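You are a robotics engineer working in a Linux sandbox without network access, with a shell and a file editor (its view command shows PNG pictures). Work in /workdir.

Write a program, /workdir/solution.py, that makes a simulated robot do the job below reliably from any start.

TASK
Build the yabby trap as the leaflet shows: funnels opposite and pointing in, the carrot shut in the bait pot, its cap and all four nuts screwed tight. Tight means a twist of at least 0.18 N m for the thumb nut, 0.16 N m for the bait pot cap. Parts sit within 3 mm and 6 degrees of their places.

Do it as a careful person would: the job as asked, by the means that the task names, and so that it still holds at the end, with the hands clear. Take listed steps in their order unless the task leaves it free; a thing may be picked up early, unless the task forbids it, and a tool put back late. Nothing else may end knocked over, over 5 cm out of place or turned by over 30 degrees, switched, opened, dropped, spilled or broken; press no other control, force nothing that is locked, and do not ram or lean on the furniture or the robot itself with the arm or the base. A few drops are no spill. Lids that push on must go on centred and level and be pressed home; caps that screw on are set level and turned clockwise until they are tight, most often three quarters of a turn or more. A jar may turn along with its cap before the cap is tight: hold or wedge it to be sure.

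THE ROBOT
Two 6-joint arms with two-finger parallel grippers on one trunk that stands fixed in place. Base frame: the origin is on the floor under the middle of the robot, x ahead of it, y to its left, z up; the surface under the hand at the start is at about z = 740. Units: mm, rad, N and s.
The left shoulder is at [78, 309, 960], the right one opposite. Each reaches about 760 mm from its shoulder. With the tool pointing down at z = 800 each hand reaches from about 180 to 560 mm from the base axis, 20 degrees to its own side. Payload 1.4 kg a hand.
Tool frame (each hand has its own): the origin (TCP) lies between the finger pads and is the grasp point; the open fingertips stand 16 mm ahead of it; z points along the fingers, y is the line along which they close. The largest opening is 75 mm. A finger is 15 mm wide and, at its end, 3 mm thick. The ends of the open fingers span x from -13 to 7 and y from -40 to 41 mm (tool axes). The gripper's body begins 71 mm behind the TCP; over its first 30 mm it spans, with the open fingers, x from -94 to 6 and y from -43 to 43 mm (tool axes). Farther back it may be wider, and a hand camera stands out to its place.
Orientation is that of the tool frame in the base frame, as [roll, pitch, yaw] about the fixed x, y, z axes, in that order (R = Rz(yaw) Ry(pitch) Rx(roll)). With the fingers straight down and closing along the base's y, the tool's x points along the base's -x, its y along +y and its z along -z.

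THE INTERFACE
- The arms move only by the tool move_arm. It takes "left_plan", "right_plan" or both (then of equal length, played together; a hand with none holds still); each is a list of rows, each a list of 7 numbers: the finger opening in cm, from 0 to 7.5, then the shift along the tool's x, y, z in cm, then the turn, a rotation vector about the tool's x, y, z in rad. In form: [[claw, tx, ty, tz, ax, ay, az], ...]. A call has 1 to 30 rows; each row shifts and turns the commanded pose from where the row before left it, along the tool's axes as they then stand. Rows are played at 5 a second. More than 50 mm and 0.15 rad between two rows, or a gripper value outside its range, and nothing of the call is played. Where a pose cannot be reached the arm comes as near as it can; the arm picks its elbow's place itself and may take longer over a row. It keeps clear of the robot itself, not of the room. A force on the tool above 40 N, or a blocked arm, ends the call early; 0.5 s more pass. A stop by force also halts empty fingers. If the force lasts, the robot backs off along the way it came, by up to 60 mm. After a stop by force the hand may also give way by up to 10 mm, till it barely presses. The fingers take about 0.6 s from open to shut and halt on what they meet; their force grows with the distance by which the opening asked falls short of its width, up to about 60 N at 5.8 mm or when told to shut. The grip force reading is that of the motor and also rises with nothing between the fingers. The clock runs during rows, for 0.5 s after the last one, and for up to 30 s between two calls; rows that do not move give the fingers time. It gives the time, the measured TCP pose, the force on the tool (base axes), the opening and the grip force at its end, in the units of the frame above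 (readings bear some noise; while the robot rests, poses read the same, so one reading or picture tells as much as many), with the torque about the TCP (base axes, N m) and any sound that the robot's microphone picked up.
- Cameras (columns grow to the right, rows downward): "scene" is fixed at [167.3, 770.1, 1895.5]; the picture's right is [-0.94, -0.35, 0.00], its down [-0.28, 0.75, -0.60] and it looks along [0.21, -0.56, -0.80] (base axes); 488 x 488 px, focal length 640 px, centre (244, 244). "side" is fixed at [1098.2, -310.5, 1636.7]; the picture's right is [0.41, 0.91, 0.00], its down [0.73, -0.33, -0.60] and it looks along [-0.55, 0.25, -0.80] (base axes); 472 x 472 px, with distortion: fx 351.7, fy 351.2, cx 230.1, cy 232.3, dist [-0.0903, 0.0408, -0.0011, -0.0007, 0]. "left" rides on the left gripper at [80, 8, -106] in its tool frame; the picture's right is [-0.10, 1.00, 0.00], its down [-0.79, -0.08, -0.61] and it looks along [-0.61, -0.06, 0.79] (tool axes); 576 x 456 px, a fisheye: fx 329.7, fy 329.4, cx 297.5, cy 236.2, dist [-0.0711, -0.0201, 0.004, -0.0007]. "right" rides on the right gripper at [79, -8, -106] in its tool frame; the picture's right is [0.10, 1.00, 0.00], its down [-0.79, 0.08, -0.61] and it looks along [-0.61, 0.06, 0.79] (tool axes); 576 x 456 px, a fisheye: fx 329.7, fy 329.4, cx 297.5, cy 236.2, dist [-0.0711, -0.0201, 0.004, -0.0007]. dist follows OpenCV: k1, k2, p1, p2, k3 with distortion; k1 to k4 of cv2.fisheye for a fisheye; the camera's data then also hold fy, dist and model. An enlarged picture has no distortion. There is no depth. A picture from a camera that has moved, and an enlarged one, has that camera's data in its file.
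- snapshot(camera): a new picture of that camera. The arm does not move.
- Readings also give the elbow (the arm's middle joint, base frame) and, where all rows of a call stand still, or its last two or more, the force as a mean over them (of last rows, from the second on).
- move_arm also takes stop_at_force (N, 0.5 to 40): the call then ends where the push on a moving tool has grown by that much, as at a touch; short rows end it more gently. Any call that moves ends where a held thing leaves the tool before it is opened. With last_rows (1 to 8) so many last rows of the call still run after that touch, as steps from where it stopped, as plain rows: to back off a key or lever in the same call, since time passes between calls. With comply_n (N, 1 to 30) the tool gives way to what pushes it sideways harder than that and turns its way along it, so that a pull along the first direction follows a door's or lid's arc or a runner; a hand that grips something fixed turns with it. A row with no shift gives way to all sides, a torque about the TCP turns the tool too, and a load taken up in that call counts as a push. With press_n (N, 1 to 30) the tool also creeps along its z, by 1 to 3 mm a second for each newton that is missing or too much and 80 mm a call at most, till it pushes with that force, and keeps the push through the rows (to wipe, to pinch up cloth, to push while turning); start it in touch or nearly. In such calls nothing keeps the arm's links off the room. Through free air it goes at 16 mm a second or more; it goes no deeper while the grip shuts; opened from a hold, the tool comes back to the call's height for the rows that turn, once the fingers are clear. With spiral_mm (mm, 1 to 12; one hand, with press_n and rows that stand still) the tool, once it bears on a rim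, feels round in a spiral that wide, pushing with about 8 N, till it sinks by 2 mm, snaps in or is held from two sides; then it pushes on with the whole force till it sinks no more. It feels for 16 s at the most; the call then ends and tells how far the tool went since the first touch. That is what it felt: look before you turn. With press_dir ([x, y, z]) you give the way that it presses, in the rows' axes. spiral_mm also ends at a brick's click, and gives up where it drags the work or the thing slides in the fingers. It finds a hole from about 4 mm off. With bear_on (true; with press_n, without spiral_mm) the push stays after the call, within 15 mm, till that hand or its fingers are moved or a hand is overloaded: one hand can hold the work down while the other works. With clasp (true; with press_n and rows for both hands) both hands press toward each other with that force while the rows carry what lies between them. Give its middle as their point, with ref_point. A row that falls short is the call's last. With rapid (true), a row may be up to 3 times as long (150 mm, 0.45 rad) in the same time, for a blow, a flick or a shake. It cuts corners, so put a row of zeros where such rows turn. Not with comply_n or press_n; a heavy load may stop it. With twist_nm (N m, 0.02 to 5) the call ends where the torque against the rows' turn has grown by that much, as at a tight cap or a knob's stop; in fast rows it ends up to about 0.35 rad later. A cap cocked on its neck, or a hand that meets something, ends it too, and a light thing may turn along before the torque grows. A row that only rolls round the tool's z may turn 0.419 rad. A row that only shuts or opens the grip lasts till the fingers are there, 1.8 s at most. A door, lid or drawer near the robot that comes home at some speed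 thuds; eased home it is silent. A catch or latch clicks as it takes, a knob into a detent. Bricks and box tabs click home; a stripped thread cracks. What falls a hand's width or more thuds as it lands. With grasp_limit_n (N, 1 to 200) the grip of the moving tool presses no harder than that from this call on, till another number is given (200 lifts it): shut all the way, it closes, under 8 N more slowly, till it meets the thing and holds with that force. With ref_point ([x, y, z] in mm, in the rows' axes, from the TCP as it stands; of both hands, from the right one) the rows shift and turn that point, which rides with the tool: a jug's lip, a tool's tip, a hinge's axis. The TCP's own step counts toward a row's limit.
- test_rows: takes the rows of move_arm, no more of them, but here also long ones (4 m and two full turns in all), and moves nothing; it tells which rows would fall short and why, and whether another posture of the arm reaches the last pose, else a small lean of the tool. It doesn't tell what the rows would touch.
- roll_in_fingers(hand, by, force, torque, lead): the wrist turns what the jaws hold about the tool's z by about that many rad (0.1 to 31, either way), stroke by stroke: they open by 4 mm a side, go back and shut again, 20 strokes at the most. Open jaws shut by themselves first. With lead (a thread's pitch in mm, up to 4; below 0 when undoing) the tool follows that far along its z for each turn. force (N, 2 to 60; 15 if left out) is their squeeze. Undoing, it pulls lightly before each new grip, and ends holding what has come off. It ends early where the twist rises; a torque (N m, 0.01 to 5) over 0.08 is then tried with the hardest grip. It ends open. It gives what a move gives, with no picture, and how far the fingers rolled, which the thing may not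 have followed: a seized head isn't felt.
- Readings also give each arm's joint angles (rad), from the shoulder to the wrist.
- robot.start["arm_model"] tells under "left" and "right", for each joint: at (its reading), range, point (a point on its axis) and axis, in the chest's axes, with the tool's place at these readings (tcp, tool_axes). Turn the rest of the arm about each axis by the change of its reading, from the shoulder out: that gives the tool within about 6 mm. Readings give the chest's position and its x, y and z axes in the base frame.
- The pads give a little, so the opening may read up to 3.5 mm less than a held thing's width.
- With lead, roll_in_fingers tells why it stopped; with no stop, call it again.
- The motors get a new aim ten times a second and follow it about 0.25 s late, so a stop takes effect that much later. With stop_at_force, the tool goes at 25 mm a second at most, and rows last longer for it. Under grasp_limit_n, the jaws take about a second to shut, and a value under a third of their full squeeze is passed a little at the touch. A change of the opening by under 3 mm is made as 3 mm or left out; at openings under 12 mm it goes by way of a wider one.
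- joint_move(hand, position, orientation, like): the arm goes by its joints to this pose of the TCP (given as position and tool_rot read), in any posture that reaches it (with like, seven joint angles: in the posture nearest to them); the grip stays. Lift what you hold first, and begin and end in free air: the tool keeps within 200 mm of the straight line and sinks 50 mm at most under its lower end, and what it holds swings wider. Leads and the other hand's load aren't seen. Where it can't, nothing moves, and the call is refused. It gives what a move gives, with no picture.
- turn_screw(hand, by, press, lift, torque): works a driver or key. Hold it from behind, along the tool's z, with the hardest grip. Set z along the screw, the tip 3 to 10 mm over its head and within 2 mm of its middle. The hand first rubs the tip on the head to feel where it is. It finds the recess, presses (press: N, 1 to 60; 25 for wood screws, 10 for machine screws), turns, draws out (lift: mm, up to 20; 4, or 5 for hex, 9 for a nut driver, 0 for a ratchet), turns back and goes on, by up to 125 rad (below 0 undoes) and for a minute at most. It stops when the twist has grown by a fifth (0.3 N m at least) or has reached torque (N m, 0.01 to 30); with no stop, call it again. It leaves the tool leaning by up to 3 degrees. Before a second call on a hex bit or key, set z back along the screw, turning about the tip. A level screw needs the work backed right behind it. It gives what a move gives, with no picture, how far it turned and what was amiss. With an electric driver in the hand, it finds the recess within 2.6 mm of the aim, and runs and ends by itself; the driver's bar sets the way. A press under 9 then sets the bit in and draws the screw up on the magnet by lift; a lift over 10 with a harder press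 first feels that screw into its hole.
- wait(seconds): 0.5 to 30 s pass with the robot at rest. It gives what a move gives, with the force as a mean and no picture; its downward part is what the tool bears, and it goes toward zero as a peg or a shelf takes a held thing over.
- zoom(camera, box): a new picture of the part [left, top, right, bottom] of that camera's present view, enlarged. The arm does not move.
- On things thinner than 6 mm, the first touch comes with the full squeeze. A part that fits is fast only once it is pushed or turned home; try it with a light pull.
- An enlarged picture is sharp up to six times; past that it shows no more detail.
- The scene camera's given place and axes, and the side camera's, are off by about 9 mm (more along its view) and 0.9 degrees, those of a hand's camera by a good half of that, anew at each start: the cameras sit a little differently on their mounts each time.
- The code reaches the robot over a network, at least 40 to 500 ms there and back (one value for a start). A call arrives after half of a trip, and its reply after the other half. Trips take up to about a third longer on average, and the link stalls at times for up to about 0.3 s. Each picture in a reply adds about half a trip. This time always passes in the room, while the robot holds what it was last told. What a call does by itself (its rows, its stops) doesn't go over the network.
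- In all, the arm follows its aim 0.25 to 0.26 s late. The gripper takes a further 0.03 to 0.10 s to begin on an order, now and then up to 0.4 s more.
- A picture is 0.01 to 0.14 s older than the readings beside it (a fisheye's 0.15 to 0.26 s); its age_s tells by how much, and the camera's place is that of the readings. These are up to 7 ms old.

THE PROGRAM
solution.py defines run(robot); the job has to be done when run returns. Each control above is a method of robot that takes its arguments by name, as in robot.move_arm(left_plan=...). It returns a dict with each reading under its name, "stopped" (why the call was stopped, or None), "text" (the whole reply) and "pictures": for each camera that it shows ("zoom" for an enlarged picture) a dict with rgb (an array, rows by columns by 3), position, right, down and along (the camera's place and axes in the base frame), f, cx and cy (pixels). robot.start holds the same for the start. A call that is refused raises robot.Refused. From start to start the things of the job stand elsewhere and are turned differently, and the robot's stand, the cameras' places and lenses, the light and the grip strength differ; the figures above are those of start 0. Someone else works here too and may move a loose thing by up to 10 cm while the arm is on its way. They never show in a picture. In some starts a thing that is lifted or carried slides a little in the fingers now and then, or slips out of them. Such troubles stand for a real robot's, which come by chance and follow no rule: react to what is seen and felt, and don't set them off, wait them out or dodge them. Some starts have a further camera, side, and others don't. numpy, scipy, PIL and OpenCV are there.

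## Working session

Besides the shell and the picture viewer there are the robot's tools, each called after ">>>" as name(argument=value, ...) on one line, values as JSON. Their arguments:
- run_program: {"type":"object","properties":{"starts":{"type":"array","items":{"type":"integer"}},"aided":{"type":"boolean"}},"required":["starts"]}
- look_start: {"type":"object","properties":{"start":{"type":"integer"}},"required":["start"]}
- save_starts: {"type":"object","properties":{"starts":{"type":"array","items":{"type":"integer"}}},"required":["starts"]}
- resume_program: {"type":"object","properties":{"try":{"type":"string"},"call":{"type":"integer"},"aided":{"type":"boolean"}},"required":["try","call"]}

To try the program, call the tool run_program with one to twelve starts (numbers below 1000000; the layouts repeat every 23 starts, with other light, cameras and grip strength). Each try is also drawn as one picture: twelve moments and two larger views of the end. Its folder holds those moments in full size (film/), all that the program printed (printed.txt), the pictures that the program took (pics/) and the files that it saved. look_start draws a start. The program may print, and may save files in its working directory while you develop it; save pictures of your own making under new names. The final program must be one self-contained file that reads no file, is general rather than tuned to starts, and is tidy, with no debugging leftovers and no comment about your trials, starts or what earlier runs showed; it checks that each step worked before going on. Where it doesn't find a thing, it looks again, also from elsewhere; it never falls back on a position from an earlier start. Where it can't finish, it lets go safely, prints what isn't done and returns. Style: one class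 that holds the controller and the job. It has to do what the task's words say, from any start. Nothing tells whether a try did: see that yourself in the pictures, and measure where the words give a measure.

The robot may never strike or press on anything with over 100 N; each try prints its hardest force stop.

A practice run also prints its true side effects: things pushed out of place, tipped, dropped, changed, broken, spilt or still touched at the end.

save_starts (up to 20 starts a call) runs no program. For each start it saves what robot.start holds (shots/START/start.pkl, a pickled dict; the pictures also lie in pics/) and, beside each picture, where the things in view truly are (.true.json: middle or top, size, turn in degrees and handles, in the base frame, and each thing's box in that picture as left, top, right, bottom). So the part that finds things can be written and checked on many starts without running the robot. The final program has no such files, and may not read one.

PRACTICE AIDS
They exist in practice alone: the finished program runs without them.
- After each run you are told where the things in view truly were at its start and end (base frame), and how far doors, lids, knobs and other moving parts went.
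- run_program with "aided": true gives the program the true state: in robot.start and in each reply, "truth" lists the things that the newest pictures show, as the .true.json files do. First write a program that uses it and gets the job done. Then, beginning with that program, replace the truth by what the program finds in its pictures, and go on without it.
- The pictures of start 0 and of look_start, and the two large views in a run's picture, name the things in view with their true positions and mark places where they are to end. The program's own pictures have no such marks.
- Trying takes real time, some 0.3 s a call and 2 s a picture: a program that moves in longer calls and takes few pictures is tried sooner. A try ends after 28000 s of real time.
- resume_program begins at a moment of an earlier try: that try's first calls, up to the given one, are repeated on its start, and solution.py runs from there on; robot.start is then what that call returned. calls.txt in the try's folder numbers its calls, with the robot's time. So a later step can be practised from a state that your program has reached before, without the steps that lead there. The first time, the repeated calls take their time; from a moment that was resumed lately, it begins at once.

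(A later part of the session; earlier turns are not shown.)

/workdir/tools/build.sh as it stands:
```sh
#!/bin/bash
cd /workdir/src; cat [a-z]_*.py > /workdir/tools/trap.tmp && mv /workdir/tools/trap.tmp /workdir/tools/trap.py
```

```bash
cd /workdir; cat src/f_fit.py src/g_job.py
```

```text
    # -------------------------------------------------------------- fitting parts

    def misses(self, part, goal):
        """How far the leading points of a part are from their places at a goal."""
        return carry(self.pose(part), part.shape.leading) - carry(goal, part.shape.leading)

    def seat_at(self, part, height):
        """The pose of a part over its seat, at a height above the table."""
        return self.pose(self.base) @ shift(z=height - part.seat[2, 3]) @ part.seat

    def light_push(self, hand, point):
        """The force that lets a point of the tool sink clearly when nothing bears it."""
        turning = self.giving(hand, self.arms[hand].joints, (0, 0, 1), point)
        return np.clip(11 / (turning ** 2 @ STIFFNESS), 2, 5)

    def wiggle(self, hand, goal, radius, swing=0.0, harder=0.0):
        """Circles the load about a pose while pressing it straight down; gives its misses."""
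        part, time = self.arms[hand].load, np.linspace(0, 1, 29)[1:] if radius else np.ones(1)
        size = np.minimum(1, np.minimum(4 * time, 3 * (1 - time)))
        across, along = size * np.cos(6 * PI * time), size * np.sin(6 * PI * time)
        sunk = min(self.misses(part, goal)[:, 2].mean(), 0)
        poses = shift(radius * across, radius * along, sunk) @ goal @ spin(2, swing * size * np.sin(10 * PI * time))
        path, point = self.reach(hand, self.holding_at(hand, poses))[0], part.local[:3, 3]
        forces = (self.light_push(hand, point) + harder) * np.c_[-along / 4, across / 4, -np.ones(len(time))]
        self.follow(hand, path, free=False, push=self.giving(hand, path, forces, point))
        return self.misses(part, goal)

    def tap_in(self, hand, goal):
        """Sets the load down again and again, each time where its way in most likely is; tells whether it sank in."""
        part, lead, tops = self.arms[hand].load, np.zeros(2), [-2.0]
        places = np.mgrid[-5:5.1:0.5, -5:5.1:0.5].reshape(2, -1).T
        chances = (1 + (length(places) / 3) ** 2) ** -2

        def catches(offsets):
            return np.exp(-(length(offsets) / 1.3) ** 4)

        for tap in range(12):
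            top, target = np.median(tops), places[(catches(places[:, None] - places) @ chances).argmax()]
            aim, lifted = shift(*target + lead) @ goal, shift(*self.misses(part, goal)[0, :2], top + 4) @ goal
            hop = np.vstack([[lifted], shift(z=top + np.array([4.5, 4.5, 2.5, 0.5, -1])) @ aim])
            self.follow(hand, self.reach(hand, self.holding_at(hand, hop))[0], rest=0, free=False)
            self.wiggle(hand, aim, 0)
            miss = self.misses(part, goal)[0]
            if top - 4 < miss[2] and (miss[2] < top - 0.7 or not tap):
                self.wiggle(hand, shift(*miss[:2]) @ goal, 2)
            depth = self.misses(part, goal)[0, 2]
            if depth < top - 3.5:
                return True
            tops.append(depth)
            lead = np.clip(lead + (target - miss[:2]) / 2, -3, 3)
            chances *= 1 - 0.9 * catches(places - miss[:2])
        return False

    def rock_in(self, hand, goal, witness):
        """Rocks a wide load on its seat until all its leading points sink in; the other hand's camera may check it."""
        part = self.arms[hand].load
        self.slide(hand, self.holding_at(hand, shift(z=-2) @ goal), step=4, free=False)
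        for radius in (0, 2, 3.5, 5):
            if self.wiggle(hand, goal, radius, 0.7 * radius / length(part.shape.leading).max())[:, 2].max() < -4.5:
                break
        self.aim_at(hand, goal, witness)
        miss = self.misses(part, self.seat_at(part, SEATS[part.kind].contact))
        return miss[:, 2].max() < -4.5 and length(miss[:, :2]).max() < 6

    def aim_at(self, hand, goal, cameras):
        """Measures the load and what is built round its goal; tells whether the load was seen."""
        part = self.arms[hand].load
        around = carry(goal, part.shape.leading)[:, None] + np.array(list(itertools.product((-20, 20), repeat=3)))
        seen = False
        for camera in cameras:
            picture = self.picture(camera)
            self.track(picture, self.base, NUDGE)
            if seen:
                self.measure(picture, part)
            else:
                seen = self.track(picture, part, SLIDE, inverse(part.local) @ shift(*PAD[0]))
            for points in around:
                picture = self.close_up(camera, points)
                self.measure(picture, self.base)
                seen = self.measure(picture, part) or seen
        return seen

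    def lower(self, hand, goal):
        """Lets a load that has found its way sink to its goal, in short steps so that it cannot bind hard."""
        part = self.arms[hand].load
        for _ in range(10):
            above = self.misses(part, goal)[:, 2].mean()
            step = shift(z=max(above - 25, 0)) @ goal
            path = self.reach(hand, self.holding_at(hand, between(shift(z=above) @ goal, step, 3)))[0]
            self.follow(hand, path, free=False, push=self.giving(hand, path, (0, 0, -1.5), part.local[:3, 3]))
            if above < 25:
                break
            if self.misses(part, step)[:, 2].mean() > 5:
                self.wiggle(hand, step, 1.5)

    def insert(self, hand):
        """Feels the load into its seat on the base."""
        part, cameras = self.arms[hand].load, [hand]
        contact, home = SEATS[part.kind].contact, part.seat[2, 3]
        wide = len(part.shape.leading) > 1
        above, *below = self.holding_at(hand, np.array([self.seat_at(part, z) for z in (contact + 25, contact, home)]))
        self.go(hand, above, *below)
        if wide and self.view(OTHER[hand], (part, self.base), self.seat_at(part, contact)[:3, 3], (200, 450), below):
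            cameras.insert(0, OTHER[hand])
        self.aim_at(hand, self.seat_at(part, contact + 12), cameras[:1])
        for _ in range(4):
            self.settle(hand, self.holding_at(hand, self.seat_at(part, contact + 11)), 3)
            self.aim_at(hand, self.seat_at(part, contact), cameras)
            goal = self.seat_at(part, contact)
            if part.kind == "cap":
                self.slide(hand, self.holding_at(hand, shift(z=-2) @ goal), step=4, free=False)
                self.wiggle(hand, goal, 1.5)
                return
            if self.rock_in(hand, goal, cameras[:-1]) if wide else self.tap_in(hand, goal):
                break
            lift = 12 - self.misses(part, goal)[:, 2].min()
            self.slide(hand, shift(z=lift) @ self.tool(hand), step=8, rest=0, free=False)
        else:
            raise Setback(f"the {part.kind} did not go in")
        if part.kind == "carrot":
            self.settle(hand, self.holding_at(hand, self.seat_at(part, home)), 3)
            return
        self.grip(hand, 0.0, grasp_limit_n=14)
        self.lower(hand, self.seat_at(part, home))
        for radius in (0, 1.5, 3):
            miss = self.wiggle(hand, self.seat_at(part, home), radius, 0 if wide else 0.02 * radius, 2.0)
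            if miss[:, 2].max() < 2.5:
                return

    def leave_in_seat(self, hand):
        """Believes the load to sit in its seat; the cap stays in the fingers to be turned."""
        part = self.arms[hand].load
        turn = 0.03 if part.kind == "post" else 0.004
        self.rebase(part, self.base, part.seat, [0.004, 0.004, turn, 0.5, 0.5, 3])
        self.loosen(self.base, NUDGE)
        if part.kind == "cap":
            self.arms[hand].load = None
        else:
            self.release(hand)

    def turn(self, hand, axis, grasp, yaws, sink=0.0, step=0.12, **options):
        """Turns the tool about an upright axis from one yaw to another while it sinks."""
        parts = np.linspace(0, 1, int(abs(yaws[1] - yaws[0]) / step) + 2)[1:]
        poses = axis @ shift(z=-sink * parts) @ spin(2, yaws[0] + (yaws[1] - yaws[0]) * parts) @ grasp
        return self.follow(hand, self.reach(hand, poses)[0], free=False, **options)

    def sweep(self, hand, axis, grasp):
        """The first and last yaw of the longest clockwise turn that a hand can make about an upright axis."""
        yaws = np.arange(PI, -3 * PI, -0.05)
        good = np.r_[False, self.reach(hand, axis @ spin(2, yaws) @ grasp)[1] > 0.12, False]
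        runs = np.flatnonzero(np.diff(good)).reshape(-1, 2) - [0, 1]
        return max(yaws[runs], default=np.zeros(2), key=lambda ends: ends[0] - ends[1])

    def stands_twist(self, hand):
        """Twists the gripped part clockwise by the wrist's spring; tells whether it stays put under that."""
        arm = self.arms[hand]
        self.grip(hand, 0.0, grasp_limit_n=200)
        for _ in range(12):
            aim, before = arm.aim.copy(), arm.joints[5]
            aim[5] = before - SIDE[hand] * (TIGHT / STIFFNESS[5] + FRICTION_LAG[5])
            if abs(aim[5]) > HIGHEST[5]:
                break
            self.play(hand, [aim] * 2)
            if abs(arm.joints[5] - before) < 0.008:
                return True
        return False

    def screw(self, part, hand=None):
        """Turns a part on its thread, stroke by stroke, until it is tight; the hand that is named has it gripped."""
        thread, hold = THREADS[part.kind], HOLDS[part.kind]
        grasp, gripped = thread.grasp, hand is not None
        sweeps = {side: self.sweep(side, self.pose(part), grasp) for side in SIDE}
        hand = hand or max(SIDE, key=lambda side: np.ptp(sweeps[side]) - out_from(side, self.pose(part)) / 300)
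        arm, (first, last) = self.arms[hand], sweeps[hand]
        if first - last < 1:
            raise Setback(f"the {part.kind} is out of reach for turning")
        if not gripped:
            arm.claw, arm.hold = hold.opening, hold
            self.go(hand, self.pose(part) @ shift(z=22) @ spin(2, first) @ grasp, self.pose(part) @ spin(2, last) @ grasp)
        for _ in range(24):
            if not gripped:
                self.get_in_step(hand)
                picture = self.picture(hand)
                self.track(picture, self.base, NUDGE)
                self.measure(picture, part)
                self.settle(hand, self.pose(part) @ spin(2, first) @ grasp, 2.5)
            self.grip(hand, 0.0, grasp_limit_n=25)
            if abs(arm.gap - hold.width) > 4:
                self.release(hand)
                self.height_over_seat(part)
                raise Setback(f"the fingers missed the {part.kind}")
            held, wrist = inverse(self.pose(part)) @ self.tool(hand), arm.joints[5]
            yaw = first + wrap(heading(held @ DOWN) - first)
            off = carry(inverse(grasp) @ spin(2, -yaw) @ held, PAD)[0] - PAD[0]
            stopped = self.turn(hand, self.pose(part), grasp @ shift(off[0], 0, off[2]), (yaw, last),
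                                thread.pitch * (yaw - last) / 2 / PI + 1.5, twist_nm=0.2)
            tight = stopped and self.stands_twist(hand)
            part.local = part.local @ shift(z=-thread.pitch * abs(arm.joints[5] - wrist) / 2 / PI)
            self.loosen(part, [0, 0, 0, 0, 0, 0.3 * thread.pitch])
            if tight:
                self.release(hand)
                return
            yaw = last + wrap(heading(inverse(self.pose(part)) @ self.tool(hand) @ DOWN) - last - 2) + 2
            self.grip(hand, hold.opening)
            self.turn(hand, self.pose(part) @ shift(z=3), grasp, (yaw, first), step=0.25, rapid=True)
            gripped = False
        raise Setback(f"the {part.kind} does not get tight")

    def height_over_seat(self, part):
        """Measures how far a part stands over its last place; one that is not seen there is lost."""
        middle = self.outline(part).mean(0)
        hands = sorted(SIDE, key=lambda hand: length(self.tool(hand)[:3, 3] - middle), reverse="wall" in part.kind)
        for attempt, hand in enumerate(hands * 2):
            if attempt < 2 or self.view(hand, (part, self.base), middle, (170, 350)):
                picture = self.picture(hand)
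                if self.track(picture, self.base, NUDGE) and self.track(picture, part, STRAY):
                    return part.local[2, 3] - part.seat[2, 3] + SEATS[part.kind].sinks
        raise self.lose(part, "is not seen in its seat")

    # -------------------------------------------------------------- the steps of the leaflet

    def site_costs(self, sites, spare):
        """How badly poses of the base suit the work; infinite where they leave less than some mm to spare."""
        corners, funnels = sites[:, None] @ CORNERS, SEATS["funnel wall"]
        walls = shift(z=funnels.rise) @ sites[:, None] @ funnels.places[:, 0]
        slack = np.min([UPRIGHT_REACH - np.min([out_from(hand, corners) for hand in SIDE], 0).max(1),
                        corners[..., 0, 3].min(1) - 178,
                        100 * self.reach("left", walls[:, :1] @ WALL_HOLD.grasps)[1].max(1) - 12,
                        100 * self.reach("right", walls[:, 1:] @ HOLDS["take wall"].grasps)[1].max(1) - 8], 0)
        overhang = np.maximum(-self.table_depth[cell_of(corners[..., :3, 3])].min(1), 0)
        return np.where((slack >= spare) & (overhang < 70 - spare), 12 / (slack.clip(0) + 2) + overhang / 25, np.inf)

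    def place_base(self):
        """Draws the base to where an upright hand can turn every thread and the walls can be put in."""
        x, y, yaw = np.mgrid[300:331:5, -78:79:6, -0.2:0.21:0.04].reshape(3, -1)
        sites = on_table(x, y, yaw)
        for spare in (0, 0, -3, -6):
            if np.isfinite(self.site_costs(self.pose(self.base)[None], spare)[0]):
                return
            costs = self.site_costs(sites, 6) + np.abs(yaw)
            self.haul(self.base, HOLDS["base"], sites[np.isfinite(costs)], costs[np.isfinite(costs)])
        raise Setback("the base does not stay where it is needed")

    def draw_rim_nearer(self, rim):
        pose = self.pose(rim)
        x, y = np.mgrid[-260:-39:20, -100:101:20].reshape(2, -1)
        goals = shift(x, y) @ pose
        out = np.min([out_from(hand, goals) for hand in SIDE], 0)
        costs = np.hypot(x, 2 * y) / 200 + np.maximum(out - 560, 0) / 25
        costs += np.maximum(-self.table_depth[cell_of((goals[:, None] @ CORNERS)[..., :3, 3])].min(1), 0) / 10
        self.haul(rim, HOLDS["wire"], goals, costs)

    def fetch(self, kind):
        """Picks a part of a kind and gives it a free seat, such that the others can follow."""
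        seating = SEATS[kind]
        parts = [part for part in self.parts if part.kind == kind]
        places = [place for place in seating.places
                  if not any(part.done and length(part.seat[:3, 3] - place[0, :3, 3]) < 20 for part in parts)]
        parts = [part for part in parts if not part.done]
        hold = HOLDS["upright cap" if kind == "cap" else kind]
        for _ in range(3):
            self.recheck()
            base = self.pose(self.base)
            choices = [[self.choose_grasp(part, hold, base @ place, seating.rise) for place in places] for part in parts]
            costs = np.array([[choice.cost if choice else 99 for choice in row] for row in choices])
            row, column = min(zip(*linear_sum_assignment(costs)), key=lambda pair: costs[pair])
            part, choice = parts[row], choices[row][column]
            if choice is None and "wall" in kind:
                choice = self.choose_hand_over(part, base @ places[column], seating.rise)
            if choice is not None:
                break
            if kind == "rim":
                self.draw_rim_nearer(part)
            elif "wall" in kind or not self.set_aside(part, base[None]):
                raise Setback(f"the {kind} is out of reach")
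        else:
            raise Setback(f"the {kind} cannot be brought to its seat")
        self.pick(part, choice)
        part.seat = inverse(base) @ choice.goal
        if kind == "cap":
            grasp = THREADS[kind].grasp
            part.seat = part.seat @ spin(2, self.sweep(choice.hand, choice.goal, grasp)[0]) @ grasp @ inverse(choice.grasp)
        return part

    def mount(self, kind):
        """Brings one more part of a kind home, or goes on with one that is under way."""
        under_way = [part for part in self.parts if part.kind == kind and part.seat is not None and not part.done]
        part = under_way[0] if under_way else self.fetch(kind)
        hand = self.holder(part)
        if hand and self.arms[hand].hold is HOLDS["give wall"]:
            self.hand_over(hand)
            hand = OTHER[hand]
        if hand:
            self.insert(hand)
            self.leave_in_seat(hand)
        if kind in THREADS:
            self.screw(part, hand if kind == "cap" else None)
        if kind != "carrot":
            height = self.height_over_seat(part)
            if height > 3.5:
                raise Setback(f"the {kind} stands {height:.0f} mm too high")
            self.base.shape = joined(self.base.shape, part.shape, shift(z=-SEATS[kind].sinks) @ part.seat)
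        part.done = True

    def recover(self):
        """After a setback, frees the hands and looks for what is lost."""
        for hand, arm in self.arms.items():
            if arm.load is None:
                if arm.claw == 0:
                    self.grip(hand, arm.hold.opening, grasp_limit_n=200)
                away = self.tool(hand) @ shift(z=-BACK_OFF)
                if self.room_check(hand)(self.true_joints(hand)) < 20 and self.reach(hand, away)[1] > 0:
                    self.slide(hand, away)
            elif arm.load.seat is not None and length(self.misses(arm.load, self.seat_at(arm.load, 0))[:, :2]).max() < 40:
                clear = self.seat_at(arm.load, SEATS[arm.load.kind].contact + 25)
                self.grip(hand, 0.0, grasp_limit_n=arm.hold.squeeze)
                self.slide(hand, shift(z=max(-self.misses(arm.load, clear)[:, 2].mean(), 0)) @ self.tool(hand))
        self.search()
        for hand, arm in self.arms.items():
            if arm.load is not None and arm.load.seat is None:
                self.put_away(hand)

    def persist(self, step, *arguments):
        """Takes a step, and takes it again after setbacks."""
        for attempt in range(8):
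            try:
                if attempt:
                    self.recover()
                return step(*arguments)
            except Setback as setback:
                last = setback
                print(f"Setback: {setback}.")
        raise last

    def withdraw(self):
        """Leaves what the hands hold on the table and takes them out of the way."""
        for hand, arm in self.arms.items():
            try:
                if arm.load is not None:
                    self.put_away(hand)
                self.rest(hand)
            except Setback as setback:
                print(f"The {hand} hand is not clear: {setback}.")

    def build(self):
        try:
            self.persist(self.survey)
            self.persist(self.place_base)
            for kind in SEATS:
                while any(part.kind == kind and not part.done for part in self.parts):
                    self.persist(self.mount, kind)
            print("The trap is built.")
        except Setback as setback:
            left = [part.kind for part in self.parts if part.kind in SEATS and not part.done]
            print(f"Stopped because {setback}. Not done: {', '.join(left)}.")
        self.withdraw()


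def run(robot):
    TrapBuilder(robot).build()
```

```bash
cd /workdir; cat tools/dev.py tools/mock0.py tools/mockall.sh tools/full.py tools/ed.py; nproc; free -g
```

```text
"""development wrapper: logging, overlays, truth"""
import sys,os,pickle,time,copy,functools,traceback
import trap
trap.cv2.setNumThreads(1)
from trap import *
np.set_printoptions(precision=1,suppress=True,linewidth=220)
KIND={'yabby trap base':'base','corner post':'post','mesh wall':'mesh wall','funnel wall':'funnel wall','carrot chunk':'carrot','top rim':'rim','thumb nut':'nut','bait pot cap':'cap'}
def overlay(picture,fit,s=1):
    im=np.ascontiguousarray(picture['rgb']).copy()
    if s!=1: im=cv2.resize(im,None,fx=s,fy=s,interpolation=cv2.INTER_CUBIC)
    if fit is not None:
        for u,a in zip(fit.pixels,fit.agrees):
            cv2.circle(im,(int((u[0]+.5)*s*8-4),int((u[1]+.5)*s*8-4)),10,(0,255,0) if a>.4 else (255,0,255),-1,cv2.LINE_AA,3)
    return im
_fit=trap.fit_edges
LAST={}
def logged_fit(picture,model,expected,spread,scenery):
    t=time.process_time(); fit=_fit(picture,model,expected,spread,scenery); LAST.update(fit=fit,expected=expected,spread=spread,scenery=scenery,t=time.process_time()-t); return fit
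trap.fit_edges=logged_fit
LOG=[None]
def brief(v):
    if isinstance(v,Body): return v.kind+'@%d,%d'%tuple(ME[0].pose(v)[:2,3])
    if isinstance(v,np.ndarray):
        if v.shape==(4,4): return 'P(%.0f %.0f %.0f y%.0f t%.0f)'%(*v[:3,3],np.degrees(heading(v)),np.degrees(np.arccos(min(1,abs(v[2,2])))))
        return str(v.ravel()) if v.size<=12 else 'A%s'%(v.shape,)
    if isinstance(v,SimpleNamespace):
        if hasattr(v,'grasp'): return 'choice(%s tilt %.0f at %s goal %s cost %.2f)'%(v.hand,np.degrees(np.arccos(-v.grasp[2,2])),v.grasp[:3,3],brief(getattr(v,'goal',None)),getattr(v,'cost',0))
        return 'ns'
    if isinstance(v,(list,tuple)): return '['+' '.join(map(brief,v))+']'
    if isinstance(v,float): return '%.2f'%v
    if callable(v): return v.__name__
    return str(v)
ME=[None]
class Dev(TrapBuilder):
    nfit=0; ncall=0; dump=True; depth=0; saving=True; check=True
    def __init__(s,robot):
        ME[0]=s; super().__init__(robot)
    def log(s,*a):
        if LOG[0] is None: LOG[0]=open('log.txt','w',buffering=1)
        print('%4d %4.0f'%(s.ncall,s.reply['time']),' '*s.depth,*a,file=LOG[0])
    def call(s,control,**k):
        s.ncall+=1; r=super().call(control,**k)
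        if r: s.log('STOPPED',control,r)
        extra=[l for l in s.reply['text'].split('\n') if l and not l.startswith(('left','right','chest','time'))]
        extra=[l for l in extra if not l.startswith(('stops so far','stopped in'))]+[l for l in s.reply['text'].split('\n') if 'reach' in l and l not in extra]
        if extra: s.log('TEXT',*extra)
        return r
    def picture(s,camera,box=None):
        s.ncall+=1; p=super().picture(camera,box); p['n']=s.ncall; return p
    def match(s,picture,body):
        fit=super().match(picture,body); s.nfit+=1
        txt='none' if fit is None else 'match %.2f n %d surprise %.1f stout %.1f move %s'%(fit.match,fit.points,fit.surprise,fit.stout,twist(inverse(LAST['expected'])@fit.pose)*[57.3,57.3,57.3,1,1,1])
        s.log('fit %d %s %s %s%s'%(s.nfit,picture['camera'],body.kind,txt,' LOW' if fit is not None and (fit.match<.45 or fit.surprise>6) else ''))
        if s.dump:
            os.makedirs('fits',exist_ok=True); h=picture['camera']; n=picture.get('n',0)
            if not os.path.exists('fits/p%d%s.pkl'%(n,h)):
                pic={k:v for k,v in picture.items() if k not in('features','rgb')}; pic['jpg']=cv2.imencode('.jpg',np.ascontiguousarray(picture['rgb']),[1,93,cv2.IMWRITE_JPEG_SAMPLING_FACTOR,cv2.IMWRITE_JPEG_SAMPLING_FACTOR_444])[1]
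                pickle.dump(pic,open('fits/p%d%s.pkl'%(n,h),'wb'))
            pickle.dump(dict(pic='p%d%s'%(n,h),kind=body.kind,built=[(p.kind,p.seat) for p in s.parts if p.done],camera=s.pose(s.cameras[h]),world=s.pose(body),**LAST),open('fits/%d.pkl'%s.nfit,'wb'))
        return fit
    def show(s,h,tag=''):
        a=s.arms[h]; r=s.reply
        s.log(tag,h[0],'tcp',s.tool(h)[:3,3],'lag',np.round((a.aim-a.joints)*1000).astype(int),'F',r[h+'_force'],'T',r[h+'_ft_torque'],'gap',r[h+'_finger_gap'],r[h+'_grip_force'])
    def follow(s,hand,path,*a,**k):
        r=super().follow(hand,path,*a,**k)
        if not k.get('free',True): s.show(hand,'pushed miss %s'%(links(hand,s.true_joints(hand))[6]-links(hand,np.array(path)[-1])[6])[:3,3])
        return r
    def grip(s,hand,claw,*a,**k):
        r=super().grip(hand,claw,*a,**k); s.show(hand,'grip %.0f'%claw); return r
    def survey(s):
        if s.table_depth is None: super().survey()
    def persist(s,step,*a):
        r=super().persist(step,*a)
        if s.saving: s.save('s%d'%s.ncall)
        return r
    def state(s):
        for h,a in s.arms.items(): s.log(h,'root',twist(shift(-60,-300*SIDE[h],-960)@s.pose(a.root))*[1e3,1e3,1e3,1,1,1],'off',a.errors[0]*1000,'flex',a.errors[2]*1000,'back',a.errors[3]*1000,'sag',a.sag*1000,'tool',twist(a.tool.local)*[1e3,1e3,1e3,1,1,1],'mount',twist(inverse(a.mount)@s.cameras[h].local)*[1e3,1e3,1e3,1,1,1])
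    def beliefs(s):
        out=[]
        for p in s.parts:
            e=p.shape.edges[:,:2].reshape(-1,3); c=carry(s.pose(p),[(e.min(0)+e.max(0))/2])[0]
            out.append((p.kind,p.known,c.tolist(),float(np.degrees(heading(s.pose(p))))))
        return out
    def save(s,name='state'):
        d={k:v for k,v in s.__dict__.items() if k not in('robot',)}; d['reply']={k:v for k,v in s.reply.items() if k!='pictures'}
        d['lenses']={c:{k:v for k,v in p.items() if k!='features'} for c,p in s.lenses.items()}; d['beliefs_']=s.beliefs()
        pickle.dump(d,open(name+'.pkl','wb')); s.log('SAVED',name); s.state()
    @classmethod
    def load(cls,robot,path):
        s=cls.__new__(cls); s.__dict__.update(pickle.load(open(path,'rb'))); s.robot=robot; ME[0]=s; s.depth=0
        for b in s.bodies: b.shape=SHAPES.get(b.kind)
        for p in s.parts:
            if p.done and p.kind!='carrot': s.base.shape=joined(s.base.shape,p.shape,shift(z=-SEATS[p.kind].sinks)@p.seat)
        return s
def wrap_method(name):
    def method(s,*a,**k):
        s.log('>',name,*map(brief,a),*['%s=%s'%(n,brief(v)) for n,v in k.items()]); s.depth+=1; t=time.process_time()
        try: r=getattr(super(Dev,s),name)(*a,**k)
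        except Setback as e:
            s.depth-=1; s.log('<',name,'SETBACK',e); raise
        s.depth-=1; t=time.process_time()-t
        if r is not None or t>3: s.log('<',name,brief(r),'cpu %.0f'%t if t>3 else '')
        return r
    method.__name__=name; setattr(Dev,name,method)
for name in 'look look_out search confirm calibrate rest go view take release put_down set_aside plan_haul haul hand_over wiggle aim_at lower insert stands_twist screw height_over_seat place_base draw_rim_nearer fetch mount recover put_away recheck lose tap_in rock_in turn_over'.split():
    if hasattr(TrapBuilder,name): wrap_method(name)
def load_fit(run,n):
    d=pickle.load(open(f'{run}/fits/{n}.pkl','rb'))
    if isinstance(d['pic'],str): d['pic']=pickle.load(open(f"{run}/fits/{d['pic']}.pkl",'rb'))
    d['pic']['rgb']=cv2.imdecode(d['pic']['jpg'],1); return d
"""kinematic stand-in: runs the job's planning on the layouts"""
import sys,pickle,json; sys.path.insert(0,'/workdir/tools')
from dev import *
def truth_of(n):
    T=[]
    for c in ('scene','side','left','right'):
        try:
            for t in json.load(open(f'/workdir/shots/{n}/pics/000_{c}.true.json'))['things']:
                if not any(u['name']==t['name'] and u['centre']==t['centre'] for u in T): T.append(t)
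        except FileNotFoundError: pass
    return T
class Mock:
    class Refused(Exception): pass
    def __init__(s,n):
        s.n=n; s.start=pickle.load(open(f'/workdir/shots/{n}/start.pkl','rb'))
        s.start['truth']=truth_of(n); s.r=dict(s.start); s.P={}; s.strokes=0
        for h in SIDE:
            r,p,y=s.r[h+'_tool_rot']; s.P[h]=shift(*s.r[h+'_position'])@spin(2,y)@spin(1,p)@spin(0,r)
        s.mount={h:inverse(s.P[h])@camera_pose(s.start['pictures'][h]) for h in SIDE}; s.r['text']=''
    def rep(s):
        for h in SIDE:
            a=s.P[h]; s.r[h+'_position']=a[:3,3].tolist(); s.r[h+'_tool_rot']=[math.atan2(a[2,1],a[2,2]),-math.asin(a[2,0]),heading(a)]
        s.r['stopped']=None; return dict(s.r)
    def move_arm(s,left_plan=None,right_plan=None,**k):
        for h,pl in (('left',left_plan),('right',right_plan)):
            for r in pl or []:
                m=3 if k.get('rapid') else 1
                assert length(r[1:4])<5*m and length(r[4:])<.15*m and 0<=r[0]<=7.5,r
                s.P[h]=s.P[h]@motion(np.r_[r[4:],np.array(r[1:4])*10]); s.r[h+'_finger_gap']=r[0]*10 or ME[0].arms[h].hold.width; s.r['time']+=.2
        s.r['time']+=.5; r=s.rep()
        if 'twist_nm' in k:
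            s.strokes+=1
            if s.strokes%3==0: r['stopped']='twist'
        return r
    def joint_move(s,hand,position,orientation,**k):
        s.P[hand]=shift(*position)@spin(2,orientation[2])@spin(1,orientation[1])@spin(0,orientation[0]); return s.rep()
    def wait(s,**k): return s.rep()
    def snapshot(s,camera):
        p=dict(s.start['pictures'].get(camera,s.start['pictures']['scene']))
        if camera in SIDE:
            C=s.P[camera]@s.mount[camera]; p.update(position=C[:3,3],right=C[:3,0],down=C[:3,1],along=C[:3,2])
        return dict(pictures={camera:p})
    def zoom(s,camera,box): return dict(pictures=dict(zoom=s.snapshot(camera)['pictures'][camera]))
trap.FRICTION_LAG[:]=0
class M(Dev):
    dump=False; saving=False; jitter=0
    def measure(s,picture,body,least=.45): return True
    def recheck(s): pass
    def track(s,*a): return True
    def stands_twist(s,hand): return True
    def height_over_seat(s,part): return 0
    def lower(s,hand,goal): s.slide(hand,s.holding_at(hand,goal))
    def wiggle(s,hand,goal,radius,swing=0,harder=0):
        s.slide(hand,s.holding_at(hand,shift(z=0 if harder or s.arms[hand].load.kind=='cap' else -8)@goal)); return s.misses(s.arms[hand].load,goal)
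    def holding(s,hand,joints): return np.zeros(6)
    def follow(s,hand,path,*a,**k):
        if not k.get('free',True) and (s.arms[hand].load is None or s.arms[hand].load.seat is None or s.arms[hand].load.kind=='cap'): k['push']=0
        m=np.minimum(np.array(path)-LOWEST,HIGHEST-np.array(path)).min()
        if m<-.02: s.log('LIMIT %.2f'%m); print('  limit %.2f'%m,[f.name for f in traceback.extract_stack()[-7:-1] if f.name!='method'])
        return super().follow(hand,path,*a,**k)
    def survey(s):
        T=s.robot.start['truth']; w=[t for t in T if t['name']=='mesh wall']; f=[t for t in T if t['name']=='funnel wall']
        yaw=np.radians(w[0]['yaw']); w.sort(key=lambda t:-length(np.subtract(t['centre'],f[0]['centre'])))
        s.rebase(s.rack,None,on_table(*w[0]['centre'][:2],yaw)@shift(0,81),np.ones(6)*1e-3); s.rack.known=True; s.fill_rack()
        p=dict(s.robot.start['pictures']['scene']); s.views=[(p,camera_pose(p))]; s.find_leaflet()
        for t in T:
            k=KIND.get(t['name'])
            if k is None or 'wall' in k: continue
            p=s.missing(k)[0]; yaw=np.radians(t['yaw']); yaw=wrap(yaw,PI/2) if k=='base' else yaw
            s.rebase(p,None,on_table(*t['centre'][:2],yaw),np.ones(6)*1e-3); p.known=True
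        x,y=CELLS[...,0],CELLS[...,1]
        trap.bare_table=lambda *a:(np.minimum(np.minimum(x-180,800-abs(y)),700-x) if s.robot.n%23!=22 else np.minimum((x+y-183)/1.414,(950-x-y)))>0
        s.table_depth=table_depth([(0,0)]*2,np.vstack([s.outline(p) for p in s.parts if p is not s.leaflet]))
for name in ('set_aside','draw_rim_nearer','haul'):
    def f(s,*a,name=name,**k):
        b=brief(a[0]); r=getattr(Dev,name)(s,*a,**k); print('  ',name,b,'->',brief(s.pose(a[0])),r if r is False else ''); return r
    f.__name__=name; setattr(M,name,f)
if __name__=='__main__':
    for n in sys.argv[1:]:
        os.makedirs('/tmp/mock'+n,exist_ok=True); os.chdir('/tmp/mock'+n); LOG[0]=None
        print('LAYOUT',n); t=time.time(); s=M(Mock(int(n)))
        try: s.build()
        except Exception: traceback.print_exc(file=sys.stdout)
        print('  calls',s.ncall,'sim %.0f cpu %.0f'%(s.reply['time'],time.time()-t),flush=True)
#!/bin/bash
cd /workdir; tools/build.sh; export OMP_NUM_THREADS=1 OPENBLAS_NUM_THREADS=1
python3 tools/mock0.py 0 1 2 3 4 5 6 7 8 9 10 > /tmp/ma.txt 2>&1 &  python3 tools/mock0.py 11 12 13 14 15 16 17 18 19 20 21 22 > /tmp/mb.txt 2>&1; wait
cat /tmp/ma.txt /tmp/mb.txt | uniq | grep -v "hand_over funnel.*P(200 30\|trap is built\|draw_rim" | sed 's/ 740 y/ y/; s/ t0)//; s/set_aside//; s/ -> P(/>/; s/calls.*//' | tr -s ' \n' ' ' | sed 's/LAYOUT/\n/g'
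import sys; sys.path.insert(0,'/workdir/tools')
from dev import *
def run(robot):
    s=Dev(robot); s.build(); print(s.ncall, 'calls', round(s.reply['time']), 's; cpu', round(time.process_time()))
def edit(path,*pairs):
    p='/workdir/src/'+path if '/' not in path else path; s=open(p).read()
    for a,b in zip(pairs[::2],pairs[1::2]):
        assert s.count(a)==1,(path,s.count(a),a)
        s=s.replace(a,b)
    open(p,'w').write(s)
2
               total        used        free      shared  buff/cache   available
Mem:               3           0           3           0           0           3
Swap:              0           0           0
```

```bash
cd /workdir; time tools/mockall.sh; cat solution.py
```

```text
 0 nut@361,4>280 200 y-133 haul base@588,-44>310 -30 y0 
 1 cap@382,-145>360 -300 y-112 nut@329,-18>300 280 y48 nut@318,119>300 380 y113 haul base@571,102>310 36 y-0 
 2 nut@368,-115>300 -380 y61 haul base@610,52>315 6 y0 
 3 nut@320,-119>320 -200 y-8 nut@314,-5>320 -320 y-151 haul base@423,211>305 24 y0 cap@650,-304>440 -280 y5 
 4 nut@343,-131>320 -260 y-29 haul base@606,-49>310 -30 y0 nut@478,-237>400 -340 y-131 haul rim@771,-362>631 -342 y-178 
 5 nut@354,-55>420 -240 y-91 nut@420,-136>400 -340 y14 haul base@602,49>315 12 y-0 
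 6 nut@334,-155>300 -220 y-2 nut@417,-84>420 -220 y80 haul base@583,15>315 0 y0 
 7 nut@379,56>320 260 y-134 haul base@573,49>310 24 y0 
 8 cap@329,-63>280 -420 y15 nut@405,-93>420 -200 y-32 haul base@570,112>315 0 y-0 
 9 nut@277,-70>260 -200 y93 nut@338,207>260 440 y92 nut@361,-115>420 -380 y-164 haul base@500,213>310 6 y-5 
 10 nut@365,7>340 220 y-44 haul base@573,-42>315 -0 y0 
 11 nut@436,88>280 280 y17 nut@406,-118>420 -320 y97 nut@370,-7>280 -180 y-138 haul base@638,105>310 30 y-0 
 12 nut@334,70>320 260 y180 nut@382,-42>300 -300 y-102 haul base@595,47>310 18 y-0 
 13 haul base@625,-40>315 -0 y-0 nut@608,-228>360 -280 y-92 nut@529,-419>380 -440 y90 haul rim@787,-336>607 -396 y-175 
 14 nut@330,79>280 240 y179 nut@330,-112>340 -220 y32 haul base@598,34>310 18 y-0 
 15 nut@372,76>280 240 y-34 nut@333,3>300 -220 y1 haul base@577,19>315 0 y0 
 16 cap@370,-159>360 -280 y-85 nut@334,80>320 220 y10 nut@418,-22>400 -400 y-45 haul base@623,-22>310 -18 y0 
 17 nut@396,50>360 240 y154 nut@442,-32>420 -220 y144 haul base@623,7>315 -0 y0 
 18 nut@382,121>300 260 y114 haul base@574,14>310 24 y0 
 19 nut@543,-369>380 -320 y-108 haul rim@767,-253>607 -253 y-5 
 20 nut@351,115>300 260 y-77 nut@374,-53>300 -260 y-100 haul base@571,62>315 0 y0 
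 21 cap@410,-21>300 280 y92 nut@380,-143>280 -220 y-170 nut@300,-89>280 -400 y-40 haul base@620,104>315 0 y0 
 22 rim@592,165>680 -320 y-39 carrot@391,-82>460 -200 y47 nut@279,213>560 120 y-125 nut@273,121>540 -120 y72 nut@476,44>540 20 y28 nut@247,161>600 220 y-155 haul base@411,402>325 24 y-2 cap@665,-51>360 260 y126 import sys; sys.path.insert(0,'/workdir/tools')
from dev import *
def run(robot):
    s=Dev(robot); s.build(); print(s.ncall, 'calls', round(s.reply['time']), 's; cpu', round(time.process_time()))
real	3m39.741s
user	7m5.447s
sys	0m1.859s
```

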